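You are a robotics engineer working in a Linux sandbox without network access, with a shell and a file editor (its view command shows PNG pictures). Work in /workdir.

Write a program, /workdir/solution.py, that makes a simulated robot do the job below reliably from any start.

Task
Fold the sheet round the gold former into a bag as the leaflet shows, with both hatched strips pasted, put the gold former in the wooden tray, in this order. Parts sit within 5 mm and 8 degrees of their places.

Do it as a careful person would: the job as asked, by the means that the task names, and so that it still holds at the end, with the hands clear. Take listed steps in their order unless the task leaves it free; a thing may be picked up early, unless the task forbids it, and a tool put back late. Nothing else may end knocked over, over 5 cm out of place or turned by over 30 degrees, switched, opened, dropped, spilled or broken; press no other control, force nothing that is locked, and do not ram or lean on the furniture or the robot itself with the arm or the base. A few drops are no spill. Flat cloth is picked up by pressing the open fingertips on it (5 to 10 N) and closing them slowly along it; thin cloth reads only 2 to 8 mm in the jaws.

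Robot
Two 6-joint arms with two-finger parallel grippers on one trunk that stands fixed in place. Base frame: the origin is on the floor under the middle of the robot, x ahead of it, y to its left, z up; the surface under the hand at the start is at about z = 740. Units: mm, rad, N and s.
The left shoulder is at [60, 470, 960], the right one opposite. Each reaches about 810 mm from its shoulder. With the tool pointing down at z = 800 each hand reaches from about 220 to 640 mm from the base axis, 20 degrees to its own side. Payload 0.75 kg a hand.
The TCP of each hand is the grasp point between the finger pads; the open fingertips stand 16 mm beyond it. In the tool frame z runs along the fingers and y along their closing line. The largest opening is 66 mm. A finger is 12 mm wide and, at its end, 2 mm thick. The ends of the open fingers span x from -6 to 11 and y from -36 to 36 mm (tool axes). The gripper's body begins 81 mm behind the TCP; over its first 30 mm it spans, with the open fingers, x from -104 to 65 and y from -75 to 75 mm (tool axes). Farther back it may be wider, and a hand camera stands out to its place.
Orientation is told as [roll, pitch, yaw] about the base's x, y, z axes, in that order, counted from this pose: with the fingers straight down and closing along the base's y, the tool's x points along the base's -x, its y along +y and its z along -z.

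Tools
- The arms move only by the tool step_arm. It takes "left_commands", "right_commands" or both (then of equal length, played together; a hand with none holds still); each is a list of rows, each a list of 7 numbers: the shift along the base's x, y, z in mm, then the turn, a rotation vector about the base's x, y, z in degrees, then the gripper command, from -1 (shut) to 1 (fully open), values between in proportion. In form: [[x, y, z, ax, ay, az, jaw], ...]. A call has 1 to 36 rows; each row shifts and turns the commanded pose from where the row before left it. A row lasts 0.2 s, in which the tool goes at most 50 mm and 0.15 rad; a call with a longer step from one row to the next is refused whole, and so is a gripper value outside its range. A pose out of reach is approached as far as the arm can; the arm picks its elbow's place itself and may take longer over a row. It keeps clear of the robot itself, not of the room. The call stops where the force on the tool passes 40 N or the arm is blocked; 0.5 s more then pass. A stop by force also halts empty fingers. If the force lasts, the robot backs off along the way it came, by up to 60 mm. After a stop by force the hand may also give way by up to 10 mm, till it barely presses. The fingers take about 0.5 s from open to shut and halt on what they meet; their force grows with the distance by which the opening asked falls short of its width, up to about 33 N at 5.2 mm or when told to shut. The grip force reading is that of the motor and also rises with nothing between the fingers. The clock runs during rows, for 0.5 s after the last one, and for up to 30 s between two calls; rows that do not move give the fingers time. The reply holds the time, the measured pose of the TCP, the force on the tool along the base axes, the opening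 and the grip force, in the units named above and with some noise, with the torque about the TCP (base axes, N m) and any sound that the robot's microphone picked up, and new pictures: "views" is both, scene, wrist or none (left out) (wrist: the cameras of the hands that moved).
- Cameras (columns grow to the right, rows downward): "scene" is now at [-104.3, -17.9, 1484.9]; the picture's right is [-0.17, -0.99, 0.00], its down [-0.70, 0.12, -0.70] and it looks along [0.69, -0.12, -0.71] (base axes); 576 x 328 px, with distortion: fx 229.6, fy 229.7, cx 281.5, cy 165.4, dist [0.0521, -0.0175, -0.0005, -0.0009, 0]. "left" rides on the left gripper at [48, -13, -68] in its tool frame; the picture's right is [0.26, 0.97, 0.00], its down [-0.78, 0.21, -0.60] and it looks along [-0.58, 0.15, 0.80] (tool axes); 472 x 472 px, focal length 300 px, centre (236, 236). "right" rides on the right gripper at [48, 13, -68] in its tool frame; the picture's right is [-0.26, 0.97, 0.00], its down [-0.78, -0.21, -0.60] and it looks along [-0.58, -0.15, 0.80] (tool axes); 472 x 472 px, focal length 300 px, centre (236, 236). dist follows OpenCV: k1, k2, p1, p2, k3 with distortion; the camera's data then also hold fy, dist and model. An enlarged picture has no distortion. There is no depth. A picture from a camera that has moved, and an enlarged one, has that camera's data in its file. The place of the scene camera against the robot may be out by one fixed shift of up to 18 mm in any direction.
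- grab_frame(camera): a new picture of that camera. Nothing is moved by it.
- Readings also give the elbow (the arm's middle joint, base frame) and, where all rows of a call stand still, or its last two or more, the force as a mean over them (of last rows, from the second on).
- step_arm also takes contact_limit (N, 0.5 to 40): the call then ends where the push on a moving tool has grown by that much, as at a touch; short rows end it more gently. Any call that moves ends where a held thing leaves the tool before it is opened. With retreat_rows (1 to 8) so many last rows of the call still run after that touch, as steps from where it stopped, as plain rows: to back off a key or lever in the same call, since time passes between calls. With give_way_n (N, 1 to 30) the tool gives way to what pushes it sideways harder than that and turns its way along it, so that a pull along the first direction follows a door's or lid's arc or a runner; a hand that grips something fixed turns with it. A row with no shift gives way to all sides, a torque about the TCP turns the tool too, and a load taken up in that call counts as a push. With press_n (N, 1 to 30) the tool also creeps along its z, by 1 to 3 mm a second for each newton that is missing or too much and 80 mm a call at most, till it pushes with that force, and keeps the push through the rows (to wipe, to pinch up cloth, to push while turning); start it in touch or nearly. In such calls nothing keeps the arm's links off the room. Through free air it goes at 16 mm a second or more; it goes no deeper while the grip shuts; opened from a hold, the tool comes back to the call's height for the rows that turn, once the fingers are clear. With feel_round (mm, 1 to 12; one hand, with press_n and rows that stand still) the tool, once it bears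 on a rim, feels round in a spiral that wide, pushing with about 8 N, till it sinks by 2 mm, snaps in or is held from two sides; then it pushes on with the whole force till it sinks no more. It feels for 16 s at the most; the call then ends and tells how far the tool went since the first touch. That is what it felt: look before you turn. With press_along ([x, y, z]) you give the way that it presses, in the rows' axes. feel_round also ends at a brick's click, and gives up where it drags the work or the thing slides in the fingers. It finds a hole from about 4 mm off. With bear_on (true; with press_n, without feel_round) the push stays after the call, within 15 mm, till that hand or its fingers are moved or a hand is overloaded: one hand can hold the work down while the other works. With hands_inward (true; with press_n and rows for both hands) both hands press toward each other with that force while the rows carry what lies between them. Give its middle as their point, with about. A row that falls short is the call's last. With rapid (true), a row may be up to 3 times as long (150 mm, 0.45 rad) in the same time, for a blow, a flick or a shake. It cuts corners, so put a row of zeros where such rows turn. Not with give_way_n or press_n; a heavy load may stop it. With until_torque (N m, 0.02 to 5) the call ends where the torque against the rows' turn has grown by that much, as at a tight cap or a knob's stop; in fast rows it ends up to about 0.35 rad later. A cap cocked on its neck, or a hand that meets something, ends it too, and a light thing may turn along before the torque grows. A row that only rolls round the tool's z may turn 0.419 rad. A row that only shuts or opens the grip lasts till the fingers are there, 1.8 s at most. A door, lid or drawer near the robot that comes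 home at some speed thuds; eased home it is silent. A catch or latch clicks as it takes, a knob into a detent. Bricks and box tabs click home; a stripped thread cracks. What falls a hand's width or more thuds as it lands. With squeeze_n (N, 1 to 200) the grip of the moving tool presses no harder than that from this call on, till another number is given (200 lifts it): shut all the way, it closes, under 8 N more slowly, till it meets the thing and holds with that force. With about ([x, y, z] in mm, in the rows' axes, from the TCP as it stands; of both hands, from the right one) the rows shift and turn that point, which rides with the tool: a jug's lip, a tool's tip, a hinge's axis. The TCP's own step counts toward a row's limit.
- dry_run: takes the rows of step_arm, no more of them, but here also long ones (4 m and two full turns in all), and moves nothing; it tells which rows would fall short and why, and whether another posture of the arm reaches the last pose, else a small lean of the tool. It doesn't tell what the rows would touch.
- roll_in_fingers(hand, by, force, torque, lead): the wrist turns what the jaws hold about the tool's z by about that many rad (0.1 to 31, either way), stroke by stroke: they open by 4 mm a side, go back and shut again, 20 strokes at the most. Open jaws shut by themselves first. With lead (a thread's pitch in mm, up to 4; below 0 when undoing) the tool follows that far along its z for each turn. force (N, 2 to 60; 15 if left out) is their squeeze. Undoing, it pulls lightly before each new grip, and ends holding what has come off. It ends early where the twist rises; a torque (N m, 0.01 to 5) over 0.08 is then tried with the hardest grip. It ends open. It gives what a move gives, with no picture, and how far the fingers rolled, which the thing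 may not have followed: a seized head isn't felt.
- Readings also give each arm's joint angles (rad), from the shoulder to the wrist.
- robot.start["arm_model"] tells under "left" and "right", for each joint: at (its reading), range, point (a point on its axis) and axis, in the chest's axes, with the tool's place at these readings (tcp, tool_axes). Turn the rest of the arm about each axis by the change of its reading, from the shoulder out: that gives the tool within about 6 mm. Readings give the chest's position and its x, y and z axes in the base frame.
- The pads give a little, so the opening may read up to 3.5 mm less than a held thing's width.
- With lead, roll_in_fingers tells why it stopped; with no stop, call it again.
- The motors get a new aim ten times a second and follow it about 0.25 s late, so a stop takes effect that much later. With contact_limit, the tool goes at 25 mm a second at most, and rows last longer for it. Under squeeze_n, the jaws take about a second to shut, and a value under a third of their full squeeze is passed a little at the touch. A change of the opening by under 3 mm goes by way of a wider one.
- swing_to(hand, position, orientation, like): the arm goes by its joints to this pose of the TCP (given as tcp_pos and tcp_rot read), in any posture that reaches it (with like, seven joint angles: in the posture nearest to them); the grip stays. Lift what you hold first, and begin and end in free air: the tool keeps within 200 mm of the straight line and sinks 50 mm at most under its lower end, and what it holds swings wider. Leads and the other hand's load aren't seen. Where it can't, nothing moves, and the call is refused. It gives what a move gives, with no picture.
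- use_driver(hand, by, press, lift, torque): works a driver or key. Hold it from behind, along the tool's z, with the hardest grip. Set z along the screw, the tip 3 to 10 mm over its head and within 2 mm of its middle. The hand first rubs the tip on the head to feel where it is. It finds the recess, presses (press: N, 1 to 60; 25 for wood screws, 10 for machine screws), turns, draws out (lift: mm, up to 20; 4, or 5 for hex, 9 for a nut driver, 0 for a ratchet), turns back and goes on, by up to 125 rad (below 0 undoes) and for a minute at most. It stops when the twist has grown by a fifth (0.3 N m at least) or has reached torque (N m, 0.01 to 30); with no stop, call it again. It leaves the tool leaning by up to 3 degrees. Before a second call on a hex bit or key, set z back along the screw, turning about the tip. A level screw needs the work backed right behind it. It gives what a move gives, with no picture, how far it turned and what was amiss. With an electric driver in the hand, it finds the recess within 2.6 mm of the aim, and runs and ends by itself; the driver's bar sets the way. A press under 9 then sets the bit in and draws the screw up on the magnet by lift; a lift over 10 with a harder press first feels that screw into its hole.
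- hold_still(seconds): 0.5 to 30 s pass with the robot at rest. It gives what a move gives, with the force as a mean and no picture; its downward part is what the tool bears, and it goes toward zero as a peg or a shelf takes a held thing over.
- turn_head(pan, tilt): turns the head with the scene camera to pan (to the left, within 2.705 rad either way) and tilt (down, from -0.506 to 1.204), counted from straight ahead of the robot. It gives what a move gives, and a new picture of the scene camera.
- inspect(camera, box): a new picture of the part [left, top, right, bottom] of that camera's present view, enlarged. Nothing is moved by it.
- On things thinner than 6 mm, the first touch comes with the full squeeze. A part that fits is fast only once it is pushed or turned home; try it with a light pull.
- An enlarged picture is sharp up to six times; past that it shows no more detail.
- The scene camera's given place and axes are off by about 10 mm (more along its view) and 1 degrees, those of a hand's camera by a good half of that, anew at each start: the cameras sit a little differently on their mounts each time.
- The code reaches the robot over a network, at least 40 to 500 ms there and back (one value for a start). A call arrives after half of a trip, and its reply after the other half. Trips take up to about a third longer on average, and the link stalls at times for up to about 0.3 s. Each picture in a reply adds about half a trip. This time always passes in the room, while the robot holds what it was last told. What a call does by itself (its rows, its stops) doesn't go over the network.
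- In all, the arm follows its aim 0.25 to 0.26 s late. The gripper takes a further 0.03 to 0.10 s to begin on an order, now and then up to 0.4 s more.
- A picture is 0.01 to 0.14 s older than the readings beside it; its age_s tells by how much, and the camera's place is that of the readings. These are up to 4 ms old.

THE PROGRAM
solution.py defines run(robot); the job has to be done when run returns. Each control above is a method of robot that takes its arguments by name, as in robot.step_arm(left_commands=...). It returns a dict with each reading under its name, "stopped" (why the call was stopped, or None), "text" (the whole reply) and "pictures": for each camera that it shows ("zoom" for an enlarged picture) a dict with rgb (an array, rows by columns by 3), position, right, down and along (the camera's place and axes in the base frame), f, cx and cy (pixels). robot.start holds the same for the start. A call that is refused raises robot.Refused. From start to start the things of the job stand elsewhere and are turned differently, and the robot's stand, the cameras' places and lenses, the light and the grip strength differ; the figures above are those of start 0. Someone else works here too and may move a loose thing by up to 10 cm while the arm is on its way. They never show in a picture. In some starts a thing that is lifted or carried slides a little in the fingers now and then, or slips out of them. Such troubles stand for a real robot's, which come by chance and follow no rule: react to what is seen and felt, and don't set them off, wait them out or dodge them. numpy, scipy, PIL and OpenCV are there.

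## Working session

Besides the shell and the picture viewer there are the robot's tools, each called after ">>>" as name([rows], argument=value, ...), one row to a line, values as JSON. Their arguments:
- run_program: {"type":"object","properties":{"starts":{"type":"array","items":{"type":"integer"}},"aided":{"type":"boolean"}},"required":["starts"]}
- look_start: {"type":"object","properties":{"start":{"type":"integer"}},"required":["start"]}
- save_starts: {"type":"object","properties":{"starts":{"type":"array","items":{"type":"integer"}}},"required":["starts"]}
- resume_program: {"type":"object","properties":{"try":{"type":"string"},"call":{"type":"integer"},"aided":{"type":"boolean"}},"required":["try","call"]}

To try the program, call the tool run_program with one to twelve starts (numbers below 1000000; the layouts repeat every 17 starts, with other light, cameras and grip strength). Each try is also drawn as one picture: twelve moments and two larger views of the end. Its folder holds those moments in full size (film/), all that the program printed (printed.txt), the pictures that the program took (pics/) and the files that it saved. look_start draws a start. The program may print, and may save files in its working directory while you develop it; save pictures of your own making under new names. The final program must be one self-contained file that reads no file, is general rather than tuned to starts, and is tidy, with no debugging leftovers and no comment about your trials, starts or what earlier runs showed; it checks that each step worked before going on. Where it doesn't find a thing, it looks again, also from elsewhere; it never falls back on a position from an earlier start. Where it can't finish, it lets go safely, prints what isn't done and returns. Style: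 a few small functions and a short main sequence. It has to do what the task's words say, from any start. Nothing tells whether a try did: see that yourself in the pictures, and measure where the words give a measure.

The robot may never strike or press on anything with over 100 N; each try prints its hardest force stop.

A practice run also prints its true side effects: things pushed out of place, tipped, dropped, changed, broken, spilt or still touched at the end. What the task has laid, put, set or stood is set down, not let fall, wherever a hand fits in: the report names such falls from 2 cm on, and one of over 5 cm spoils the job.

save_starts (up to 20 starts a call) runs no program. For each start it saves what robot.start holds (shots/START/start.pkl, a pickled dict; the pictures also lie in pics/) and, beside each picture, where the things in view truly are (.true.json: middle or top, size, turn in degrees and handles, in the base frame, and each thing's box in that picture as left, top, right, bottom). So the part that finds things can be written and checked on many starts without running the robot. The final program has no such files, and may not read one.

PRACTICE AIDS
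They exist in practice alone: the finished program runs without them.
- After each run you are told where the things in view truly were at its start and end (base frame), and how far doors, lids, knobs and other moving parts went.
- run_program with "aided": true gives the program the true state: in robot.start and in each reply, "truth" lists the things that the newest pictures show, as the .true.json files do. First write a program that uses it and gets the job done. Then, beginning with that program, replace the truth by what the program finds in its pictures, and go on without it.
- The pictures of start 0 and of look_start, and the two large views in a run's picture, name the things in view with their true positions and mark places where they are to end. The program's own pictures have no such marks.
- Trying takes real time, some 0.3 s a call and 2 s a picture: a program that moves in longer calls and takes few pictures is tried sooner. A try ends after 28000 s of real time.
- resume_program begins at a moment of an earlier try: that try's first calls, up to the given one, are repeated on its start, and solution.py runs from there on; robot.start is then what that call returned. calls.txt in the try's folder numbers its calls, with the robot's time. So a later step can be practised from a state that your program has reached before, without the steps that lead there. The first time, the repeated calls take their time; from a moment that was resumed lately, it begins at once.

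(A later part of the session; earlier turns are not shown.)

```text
truly, parts that move: white scored sheet left back flap turns from 90 (shut) to 0 (open) degrees: 6.4 at the start, 6.4 to 90 on the way, 89.9 at the end; white scored sheet left side flap turns from 90 (shut) to 0 (open) degrees: 11.4 at the start, 11.4 to 91.1 on the way, 90.9 at the end; white scored sheet left point flap turns from 90 (shut) to 0 (open) degrees: -0 at the start, -0 to 90.6 on the way, 89.5 at the end; white scored sheet left tuck flap turns from 90 (shut) to 0 (open) degrees: -0 at the start, -0 to 89.9 on the way, 89 at the end; white scored sheet bottom flap turns from 90 (shut) to 0 (open) degrees: 19.9 at the start, 16.5 to 90.5 on the way, 90.4 at the end; white scored sheet right side flap turns from 90 (shut) to 0 (open) degrees: 11.4 at the start, 10.5 to 90.9 on the way, 90.8 at the end; white scored sheet right point flap turns from 90 (shut) to 0 (open) degrees: -0 at the start, -0 to 90.5 on the way, 89.5 at the end; white scored sheet right tuck flap turns from 90 (shut) to 0 (open) degrees: -0 at the start, -0 to 89.8 on the way, 89 at the end
The bag is folded and pasted, and the former lies in the tray.

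start 257: the program ran to its end; ended at 842 s after 322 calls; force stops 0; side effects: none; picture: runs/107_start257/film.png
truly, at the start (base frame, mm): white scored sheet middle [440.0, 115.0, 740.0], turned 129.0 degrees; gold former middle [415.0, 93.0, 765.0], turned 129.0 degrees; tray top [557.0, -287.0, 745.0], turned -103.0 degrees; white scored sheet right back flap middle [358.0, 214.0, 760.0], turned to 6.4 degrees (shut 90.0, open 0.0); white scored sheet right side flap middle [392.0, 172.0, 746.0], turned to 11.4 degrees (shut 90.0, open 0.0); white scored sheet left side flap middle [487.0, 56.0, 745.0], turned to 11.4 degrees (shut 90.0, open 0.0); paste bottle middle [480.0, 330.0, 821.0], turned -90.0 degrees; white scored sheet right point flap middle [434.0, 274.0, 759.0], turned to -0.0 degrees (shut 90.0, open 0.0); white scored sheet right tuck flap middle [464.0, 231.0, 746.0], turned to -0.0 degrees (shut 90.0, open 0.0); white scored sheet left back flap middle [521.0, 15.0, 760.0], turned to 6.4 degrees (shut 90.0, open 0.0); white scored sheet bottom flap middle [520.0, 180.0, 748.0], turned to 19.9 degrees (shut 90.0, open 0.0); white scored sheet left tuck flap middle [559.0, 116.0, 745.0], turned to -0.0 degrees (shut 90.0, open 0.0); white scored sheet left point flap middle [595.0, 78.0, 759.0], turned to -0.0 degrees (shut 90.0, open 0.0); wooden tray middle [557.0, -287.0, 750.0], turned -103.0 degrees
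truly, at the end (base frame, mm): white scored sheet middle [397.0, 147.0, 740.0], turned 177.0 degrees; gold former middle [560.0, -288.0, 769.0], turned 77.0 degrees; tray top [557.0, -287.0, 745.0], turned -103.0 degrees; paste bottle middle [479.0, 330.0, 821.0], turned -88.0 degrees; white scored sheet right point flap middle [380.0, 228.0, 776.0], turned to 88.8 degrees (shut 90.0, open 0.0); white scored sheet left point flap middle [422.0, 226.0, 774.0], turned to 88.8 degrees (shut 90.0, open 0.0); white scored sheet right tuck flap middle [365.0, 227.0, 766.0], turned to 88.7 degrees (shut 90.0, open 0.0); white scored sheet bottom flap middle [401.0, 228.0, 763.0], turned to 88.9 degrees (shut 90.0, open 0.0); white scored sheet left tuck flap middle [437.0, 223.0, 765.0], turned to 88.7 degrees (shut 90.0, open 0.0); wooden tray middle [557.0, -287.0, 750.0], turned -103.0 degrees; white scored sheet right back flap middle [378.0, 147.0, 791.0], turned to 90.7 degrees (shut 90.0, open 0.0); white scored sheet left back flap middle [415.0, 145.0, 790.0], turned to 89.3 degrees (shut 90.0, open 0.0)
truly, parts that move: white scored sheet right back flap turns from 90 (shut) to 0 (open) degrees: 6.4 at the start, 6 to 90.9 on the way, 90.7 at the end; white scored sheet right side flap turns from 90 (shut) to 0 (open) degrees: 11.4 at the start, 10.6 to 90.2 on the way, 90.1 at the end; white scored sheet left side flap turns from 90 (shut) to 0 (open) degrees: 11.4 at the start, 11.4 to 91.7 on the way, 91.5 at the end; white scored sheet right point flap turns from 90 (shut) to 0 (open) degrees: -0 at the start, -0 to 90.6 on the way, 88.8 at the end; white scored sheet right tuck flap turns from 90 (shut) to 0 (open) degrees: -0 at the start, -0 to 89.8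 on the way, 88.7 at the end; white scored sheet left back flap turns from 90 (shut) to 0 (open) degrees: 6.4 at the start, 6.4 to 89.3 on the way, 89.3 at the end; white scored sheet bottom flap turns from 90 (shut) to 0 (open) degrees: 19.9 at the start, 16.5 to 88.9 on the way, 88.9 at the end; white scored sheet left tuck flap turns from 90 (shut) to 0 (open) degrees: -0 at the start, -0 to 89.9 on the way, 88.7 at the end
The bag is folded and pasted, and the former lies in the tray.

start 258: the program ran to its end; ended at 788 s after 337 calls; force stops 0; side effects: none; picture: runs/107_start258/film.png
truly, at the start (base frame, mm): white scored sheet middle [461.0, 129.0, 740.0], turned 142.0 degrees; gold former middle [440.0, 102.0, 765.0], turned 142.0 degrees; tray top [426.0, -216.0, 745.0], turned -87.0 degrees; paste bottle middle [480.0, 330.0, 821.0], turned -90.0 degrees; wooden tray middle [426.0, -216.0, 750.0], turned -87.0 degrees; white scored sheet right back flap middle [358.0, 207.0, 760.0], turned to 6.4 degrees (shut 90.0, open 0.0); white scored sheet right side flap middle [401.0, 174.0, 746.0], turned to 11.4 degrees (shut 90.0, open 0.0); white scored sheet right point flap middle [419.0, 283.0, 759.0], turned to -0.0 degrees (shut 90.0, open 0.0); white scored sheet right tuck flap middle [458.0, 248.0, 746.0], turned to -0.0 degrees (shut 90.0, open 0.0); white scored sheet bottom flap middle [524.0, 209.0, 748.0], turned to 19.9 degrees (shut 90.0, open 0.0); white scored sheet left side flap middle [519.0, 82.0, 745.0], turned to 11.4 degrees (shut 90.0, open 0.0); white scored sheet left back flap middle [561.0, 49.0, 760.0], turned to 6.4 degrees (shut 90.0, open 0.0); white scored sheet left tuck flap middle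 [576.0, 155.0, 745.0], turned to -0.0 degrees (shut 90.0, open 0.0); white scored sheet left point flap middle [619.0, 127.0, 759.0], turned to -0.0 degrees (shut 90.0, open 0.0); leaflet middle [774.0, 94.0, 873.0], turned -77.0 degrees
truly, at the end (base frame, mm): white scored sheet middle [377.0, 199.0, 740.0], turned 173.0 degrees; gold former middle [432.0, -217.0, 769.0], turned 93.0 degrees; tray top [426.0, -216.0, 745.0], turned -87.0 degrees; paste bottle middle [479.0, 332.0, 821.0], turned -89.0 degrees; white scored sheet right point flap middle [366.0, 281.0, 776.0], turned to 89.2 degrees (shut 90.0, open 0.0); white scored sheet left point flap middle [408.0, 276.0, 774.0], turned to 89.2 degrees (shut 90.0, open 0.0); white scored sheet right tuck flap middle [351.0, 282.0, 766.0], turned to 88.9 degrees (shut 90.0, open 0.0); white scored sheet bottom flap middle [388.0, 280.0, 763.0], turned to 89.7 degrees (shut 90.0, open 0.0); white scored sheet left tuck flap middle [423.0, 273.0, 765.0], turned to 88.8 degrees (shut 90.0, open 0.0); white scored sheet right back flap middle [358.0, 200.0, 791.0], turned to 90.7 degrees (shut 90.0, open 0.0); white scored sheet left back flap middle [395.0, 196.0, 790.0], turned to 89.3 degrees (shut 90.0, open 0.0); white scored sheet right side flap middle [328.0, 204.0, 766.0], turned to 90.2 degrees (shut 90.0, open 0.0); white scored sheet left side flap middle [426.0, 191.0, 766.0], turned to 91.5 degrees (shut 90.0, open 0.0); wooden tray middle [426.0, -216.0, 750.0], turned -87.0 degrees
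truly, parts that move: white scored sheet right back flap turns from 90 (shut) to 0 (open) degrees: 6.4 at the start, 5.8 to 90.9 on the way, 90.7 at the end; white scored sheet right side flap turns from 90 (shut) to 0 (open) degrees: 11.4 at the start, 9.8 to 90.2 on the way, 90.2 at the end; white scored sheet right point flap turns from 90 (shut) to 0 (open) degrees: -0 at the start, -0 to 90.6 on the way, 89.2 at the end; white scored sheet right tuck flap turns from 90 (shut) to 0 (open) degrees: -0 at the start, -0 to 89.8 on the way, 88.9 at the end; white scored sheet bottom flap turns from 90 (shut) to 0 (open) degrees: 19.9 at the start, 16.6 to 89.7 on the way, 89.7 at the end; white scored sheet left side flap turns from 90 (shut) to 0 (open) degrees: 11.4 at the start, 11.4 to 91.7 on the way, 91.5 at the end; white scored sheet left back flap turns from 90 (shut) to 0 (open) degrees: 6.4 at the start, 6.4 to 89.3 on the way, 89.3 at the end; white scored sheet left tuck flap turns from 90 (shut) to 0 (open) degrees: -0 at the start, -0 to 89.9 on the way, 88.8 at the end
The bag is folded and pasted, and the former lies in the tray.

start 259: the program ran to its end; ended at 1245 s after 559 calls; force stops 8, the hardest at 40 N; side effects: none; picture: runs/107_start259/film.png
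truly, at the start (base frame, mm): white scored sheet middle [348.0, 166.0, 740.0], turned -94.0 degrees; gold former middle [381.0, 163.0, 765.0], turned -94.0 degrees; tray top [399.0, -83.0, 745.0], turned -95.0 degrees; paste bottle middle [430.0, 430.0, 821.0], turned -90.0 degrees; white scored sheet left back flap middle [357.0, 293.0, 760.0], turned to 6.4 degrees (shut 90.0, open 0.0); white scored sheet right back flap middle [340.0, 36.0, 760.0], turned to 6.4 degrees (shut 90.0, open 0.0); white scored sheet left point flap middle [261.0, 298.0, 759.0], turned to -0.0 degrees (shut 90.0, open 0.0); white scored sheet right point flap middle [243.0, 45.0, 759.0], turned to -0.0 degrees (shut 90.0, open 0.0); white scored sheet left side flap middle [354.0, 240.0, 745.0], turned to 11.4 degrees (shut 90.0, open 0.0); white scored sheet left tuck flap middle [261.0, 246.0, 745.0], turned to -0.0 degrees (shut 90.0, open 0.0); white scored sheet right tuck flap middle [251.0, 97.0, 746.0], turned to -0.0 degrees (shut 90.0, open 0.0); white scored sheet right side flap middle [344.0, 90.0, 746.0], turned to 11.4 degrees (shut 90.0, open 0.0); wooden tray middle [399.0, -83.0, 750.0], turned -95.0 degrees; white scored sheet bottom flap middle [245.0, 173.0, 748.0], turned to 19.9 degrees (shut 90.0, open 0.0)
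truly, at the end (base frame, mm): white scored sheet middle [350.0, 320.0, 740.0], turned 179.0 degrees; gold former middle [397.0, -88.0, 769.0], turned 88.0 degrees; tray top [402.0, -95.0, 745.0], turned -92.0 degrees; paste bottle middle [431.0, 430.0, 821.0], turned -87.0 degrees; white scored sheet left point flap middle [373.0, 400.0, 774.0], turned to 89.5 degrees (shut 90.0, open 0.0); white scored sheet right point flap middle [331.0, 401.0, 776.0], turned to 89.6 degrees (shut 90.0, open 0.0); white scored sheet left tuck flap middle [395.0, 410.0, 765.0], turned to 26.0 degrees (shut 90.0, open 0.0); white scored sheet left back flap middle [369.0, 319.0, 790.0], turned to 90.7 degrees (shut 90.0, open 0.0); white scored sheet bottom flap middle [351.0, 402.0, 763.0], turned to 90.5 degrees (shut 90.0, open 0.0); white scored sheet right back flap middle [331.0, 320.0, 791.0], turned to 89.3 degrees (shut 90.0, open 0.0); white scored sheet right tuck flap middle [306.0, 413.0, 766.0], turned to 16.0 degrees (shut 90.0, open 0.0); white scored sheet left side flap middle [399.0, 318.0, 766.0], turned to 90.1 degrees (shut 90.0, open 0.0); white scored sheet right side flap middle [300.0, 320.0, 766.0], turned to 91.5 degrees (shut 90.0, open 0.0)
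truly, parts that move: white scored sheet left back flap turns from 90 (shut) to 0 (open) degrees: 6.4 at the start, 6.4 to 90.9 on the way, 90.7 at the end; white scored sheet right back flap turns from 90 (shut) to 0 (open) degrees: 6.4 at the start, 5.2 to 89.4 on the way, 89.3 at the end; white scored sheet left point flap turns from 90 (shut) to 0 (open) degrees: -0 at the start, -0 to 90.9 on the way, 89.5 at the end; white scored sheet right point flap turns from 90 (shut) to 0 (open) degrees: -0 at the start, -0 to 89.8 on the way, 89.6 at the end; white scored sheet left side flap turns from 90 (shut) to 0 (open) degrees: 11.4 at the start, 11.4 to 91.7 on the way, 90.1 at the end; white scored sheet left tuck flap turns from 90 (shut) to 0 (open) degrees: -0 at the start, -0 to 86.5 on the way, 26 at the end; white scored sheet right tuck flap turns from 90 (shut) to 0 (open) degrees: -0 at the start, -0 to 85.9 on the way, 16 at the end; white scored sheet right side flap turns from 90 (shut) to 0 (open) degrees: 11.4 at the start, 9.5 to 91.7 on the way, 91.5 at the end
Trouble while folding tucks and points: a flap springs back
Trouble while taking the bag off the former: the bag does not come off the former
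The bag is folded and pasted, and the former lies in the tray.

start 260: the program ran to its end; ended at 764 s after 329 calls; force stops 0; side effects: none; picture: runs/107_start260/film.png
truly, at the start (base frame, mm): white scored sheet middle [410.0, 79.0, 740.0], turned -20.0 degrees; gold former middle [422.0, 111.0, 765.0], turned -20.0 degrees; tray top [384.0, -198.0, 745.0], turned -72.0 degrees; white scored sheet left back flap middle [290.0, 124.0, 760.0], turned to 6.4 degrees (shut 90.0, open 0.0); white scored sheet left side flap middle [341.0, 106.0, 745.0], turned to 11.4 degrees (shut 90.0, open 0.0); white scored sheet left point flap middle [259.0, 32.0, 759.0], turned to -0.0 degrees (shut 90.0, open 0.0); white scored sheet left tuck flap middle [309.0, 18.0, 745.0], turned to -0.0 degrees (shut 90.0, open 0.0); white scored sheet bottom flap middle [375.0, -17.0, 748.0], turned to 19.9 degrees (shut 90.0, open 0.0); white scored sheet right side flap middle [481.0, 55.0, 746.0], turned to 11.4 degrees (shut 90.0, open 0.0); wooden tray middle [384.0, -198.0, 750.0], turned -72.0 degrees; white scored sheet right tuck flap middle [449.0, -33.0, 746.0], turned to -0.0 degrees (shut 90.0, open 0.0); white scored sheet right back flap middle [532.0, 36.0, 760.0], turned to 6.4 degrees (shut 90.0, open 0.0); white scored sheet right point flap middle [497.0, -55.0, 759.0], turned to -0.0 degrees (shut 90.0, open 0.0); paste bottle middle [380.0, 430.0, 821.0], turned -90.0 degrees; leaflet middle [733.0, 130.0, 873.0], turned -88.0 degrees
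truly, at the end (base frame, mm): white scored sheet middle [372.0, 243.0, 740.0], turned -164.0 degrees; gold former middle [383.0, -198.0, 769.0], turned 107.0 degrees; paste bottle middle [381.0, 430.0, 821.0], turned -89.0 degrees; white scored sheet left point flap middle [369.0, 325.0, 774.0], turned to 90.1 degrees (shut 90.0, open 0.0); white scored sheet left tuck flap middle [384.0, 328.0, 765.0], turned to 89.3 degrees (shut 90.0, open 0.0); white scored sheet right point flap middle [328.0, 313.0, 776.0], turned to 90.0 degrees (shut 90.0, open 0.0); white scored sheet bottom flap middle [349.0, 321.0, 763.0], turned to 90.5 degrees (shut 90.0, open 0.0); white scored sheet right tuck flap middle [315.0, 308.0, 766.0], turned to 89.3 degrees (shut 90.0, open 0.0); white scored sheet left back flap middle [390.0, 247.0, 790.0], turned to 89.3 degrees (shut 90.0, open 0.0); white scored sheet right back flap middle [354.0, 236.0, 791.0], turned to 90.8 degrees (shut 90.0, open 0.0); white scored sheet left side flap middle [420.0, 255.0, 766.0], turned to 91.5 degrees (shut 90.0, open 0.0); white scored sheet right side flap middle [324.0, 227.0, 766.0], turned to 90.1 degrees (shut 90.0, open 0.0)
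truly, parts that move: white scored sheet left back flap turns from 90 (shut) to 0 (open) degrees: 6.4 at the start, 6.4 to 89.4 on the way, 89.3 at the end; white scored sheet left side flap turns from 90 (shut) to 0 (open) degrees: 11.4 at the start, 11.4 to 91.6 on the way, 91.5 at the end; white scored sheet left point flap turns from 90 (shut) to 0 (open) degrees: -0 at the start, -0 to 90.6 on the way, 90.1 at the end; white scored sheet left tuck flap turns from 90 (shut) to 0 (open) degrees: -0 at the start, -0 to 89.9 on the way, 89.3 at the end; white scored sheet bottom flap turns from 90 (shut) to 0 (open) degrees: 19.9 at the start, 16 to 90.5 on the way, 90.5 at the end; white scored sheet right side flap turns from 90 (shut) to 0 (open) degrees: 11.4 at the start, 10.2 to 90.2 on the way, 90.1 at the end; white scored sheet right tuck flap turns from 90 (shut) to 0 (open) degrees: -0 at the start, -0 to 89.9 on the way, 89.3 at the end; white scored sheet right back flap turns from 90 (shut) to 0 (open) degrees: 6.4 at the start, 5.5 to 90.9 on the way, 90.8 at the end
The bag is folded and pasted, and the former lies in the tray.

start 261: the program ran to its end; ended at 807 s after 344 calls; force stops 0; side effects: none; picture: runs/107_start261/film.png
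truly, at the start (base frame, mm): white scored sheet middle [387.0, 247.0, 740.0], turned -149.0 degrees; gold former middle [405.0, 219.0, 765.0], turned -149.0 degrees; tray top [366.0, -133.0, 745.0], turned -86.0 degrees; paste bottle middle [330.0, 480.0, 821.0], turned -90.0 degrees; white scored sheet bottom flap middle [335.0, 335.0, 748.0], turned to 19.9 degrees (shut 90.0, open 0.0); white scored sheet left tuck flap middle [404.0, 365.0, 745.0], turned to -0.0 degrees (shut 90.0, open 0.0); white scored sheet left point flap middle [447.0, 394.0, 759.0], turned to -0.0 degrees (shut 90.0, open 0.0); white scored sheet right tuck flap middle [276.0, 288.0, 746.0], turned to -0.0 degrees (shut 90.0, open 0.0); white scored sheet right point flap middle [229.0, 264.0, 759.0], turned to -0.0 degrees (shut 90.0, open 0.0); white scored sheet left side flap middle [452.0, 284.0, 745.0], turned to 11.4 degrees (shut 90.0, open 0.0); white scored sheet left back flap middle [498.0, 312.0, 760.0], turned to 6.4 degrees (shut 90.0, open 0.0); white scored sheet right side flap middle [323.0, 208.0, 746.0], turned to 11.4 degrees (shut 90.0, open 0.0); white scored sheet right back flap middle [277.0, 180.0, 760.0], turned to 6.4 degrees (shut 90.0, open 0.0); wooden tray middle [366.0, -133.0, 750.0], turned -86.0 degrees; leaflet middle [651.0, 198.0, 873.0], turned -89.0 degrees
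truly, at the end (base frame, mm): white scored sheet middle [432.0, 321.0, 740.0], turned 180.0 degrees; gold former middle [367.0, -135.0, 769.0], turned 95.0 degrees; paste bottle middle [331.0, 481.0, 821.0], turned -92.0 degrees; white scored sheet right point flap middle [411.0, 401.0, 776.0], turned to 90.0 degrees (shut 90.0, open 0.0); white scored sheet left point flap middle [453.0, 401.0, 774.0], turned to 89.5 degrees (shut 90.0, open 0.0); white scored sheet right tuck flap middle [396.0, 400.0, 766.0], turned to 89.2 degrees (shut 90.0, open 0.0); white scored sheet right back flap middle [413.0, 320.0, 791.0], turned to 90.5 degrees (shut 90.0, open 0.0); white scored sheet bottom flap middle [432.0, 402.0, 763.0], turned to 90.5 degrees (shut 90.0, open 0.0); white scored sheet left back flap middle [450.0, 319.0, 790.0], turned to 89.5 degrees (shut 90.0, open 0.0); white scored sheet left tuck flap middle [468.0, 399.0, 765.0], turned to 89.0 degrees (shut 90.0, open 0.0); white scored sheet right side flap middle [382.0, 320.0, 766.0], turned to 90.4 degrees (shut 90.0, open 0.0); white scored sheet left side flap middle [481.0, 319.0, 766.0], turned to 91.3 degrees (shut 90.0, open 0.0)
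truly, parts that move: white scored sheet bottom flap turns from 90 (shut) to 0 (open) degrees: 19.9 at the start, 16.5 to 90.5 on the way, 90.5 at the end; white scored sheet left tuck flap turns from 90 (shut) to 0 (open) degrees: -0 at the start, -0 to 89.9 on the way, 89 at the end; white scored sheet left point flap turns from 90 (shut) to 0 (open) degrees: -0 at the start, -0 to 90.6 on the way, 89.5 at the end; white scored sheet right tuck flap turns from 90 (shut) to 0 (open) degrees: -0 at the start, -0 to 89.9 on the way, 89.2 at the end; white scored sheet right point flap turns from 90 (shut) to 0 (open) degrees: -0 at the start, -0 to 90.6 on the way, 90 at the end; white scored sheet left side flap turns from 90 (shut) to 0 (open) degrees: 11.4 at the start, 11.4 to 91.7 on the way, 91.3 at the end; white scored sheet left back flap turns from 90 (shut) to 0 (open) degrees: 6.4 at the start, 6.4 to 89.5 on the way, 89.5 at the end; white scored sheet right side flap turns from 90 (shut) to 0 (open) degrees: 11.4 at the start, 9.3 to 90.4 on the way, 90.4 at the end
The bag is folded and pasted, and the former lies in the tray.

start 262: the program ran to its end; ended at 798 s after 331 calls; force stops 0; side effects: none; picture: runs/107_start262/film.png
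truly, at the start (base frame, mm): white scored sheet middle [419.0, 119.0, 740.0], turned -147.0 degrees; gold former middle [437.0, 91.0, 765.0], turned -147.0 degrees; tray top [532.0, -175.0, 745.0], turned -90.0 degrees; white scored sheet bottom flap middle [364.0, 206.0, 748.0], turned to 19.9 degrees (shut 90.0, open 0.0); white scored sheet left tuck flap middle [432.0, 237.0, 745.0], turned to -0.0 degrees (shut 90.0, open 0.0); white scored sheet right tuck flap middle [306.0, 157.0, 746.0], turned to -0.0 degrees (shut 90.0, open 0.0); white scored sheet left point flap middle [474.0, 268.0, 759.0], turned to -0.0 degrees (shut 90.0, open 0.0); white scored sheet right point flap middle [260.0, 131.0, 759.0], turned to -0.0 degrees (shut 90.0, open 0.0); paste bottle middle [480.0, 430.0, 821.0], turned -90.0 degrees; white scored sheet left side flap middle [482.0, 158.0, 745.0], turned to 11.4 degrees (shut 90.0, open 0.0); white scored sheet right side flap middle [356.0, 78.0, 746.0], turned to 11.4 degrees (shut 90.0, open 0.0); white scored sheet left back flap middle [527.0, 187.0, 760.0], turned to 6.4 degrees (shut 90.0, open 0.0); white scored sheet right back flap middle [310.0, 49.0, 760.0], turned to 6.4 degrees (shut 90.0, open 0.0); wooden tray middle [532.0, -175.0, 750.0], turned -90.0 degrees
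truly, at the end (base frame, mm): white scored sheet middle [388.0, 255.0, 740.0], turned -171.0 degrees; gold former middle [536.0, -174.0, 769.0], turned 90.0 degrees; tray top [532.0, -175.0, 745.0], turned -90.0 degrees; paste bottle middle [479.0, 430.0, 821.0], turned -91.0 degrees; white scored sheet left point flap middle [397.0, 337.0, 774.0], turned to 88.8 degrees (shut 90.0, open 0.0); white scored sheet right point flap middle [355.0, 331.0, 776.0], turned to 88.8 degrees (shut 90.0, open 0.0); white scored sheet left tuck flap middle [412.0, 338.0, 765.0], turned to 88.7 degrees (shut 90.0, open 0.0); white scored sheet bottom flap middle [376.0, 336.0, 763.0], turned to 88.9 degrees (shut 90.0, open 0.0); white scored sheet right tuck flap middle [340.0, 327.0, 766.0], turned to 88.7 degrees (shut 90.0, open 0.0); white scored sheet left back flap middle [407.0, 256.0, 790.0], turned to 89.7 degrees (shut 90.0, open 0.0); white scored sheet right back flap middle [369.0, 251.0, 791.0], turned to 90.3 degrees (shut 90.0, open 0.0); white scored sheet left side flap middle [437.0, 261.0, 766.0], turned to 91.1 degrees (shut 90.0, open 0.0); white scored sheet right side flap middle [339.0, 246.0, 766.0], turned to 90.6 degrees (shut 90.0, open 0.0)
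truly, parts that move: white scored sheet bottom flap turns from 90 (shut) to 0 (open) degrees: 19.9 at the start, 16.5 to 88.9 on the way, 88.9 at the end; white scored sheet left tuck flap turns from 90 (shut) to 0 (open) degrees: -0 at the start, -0 to 89.9 on the way, 88.7 at the end; white scored sheet right tuck flap turns from 90 (shut) to 0 (open) degrees: -0 at the start, -0 to 89.8 on the way, 88.7 at the end; white scored sheet left point flap turns from 90 (shut) to 0 (open) degrees: -0 at the start, -0 to 90.6 on the way, 88.8 at the end; white scored sheet right point flap turns from 90 (shut) to 0 (open) degrees: -0 at the start, -0 to 90.5 on the way, 88.8 at the end; white scored sheet left side flap turns from 90 (shut) to 0 (open) degrees: 11.4 at the start, 11.4 to 91.3 on the way, 91.1 at the end; white scored sheet right side flap turns from 90 (shut) to 0 (open) degrees: 11.4 at the start, 10.6 to 90.6 on the way, 90.6 at the end; white scored sheet left back flap turns from 90 (shut) to 0 (open) degrees: 6.4 at the start, 6.4 to 89.7 on the way, 89.7 at the end
The bag is folded and pasted, and the former lies in the tray.
```

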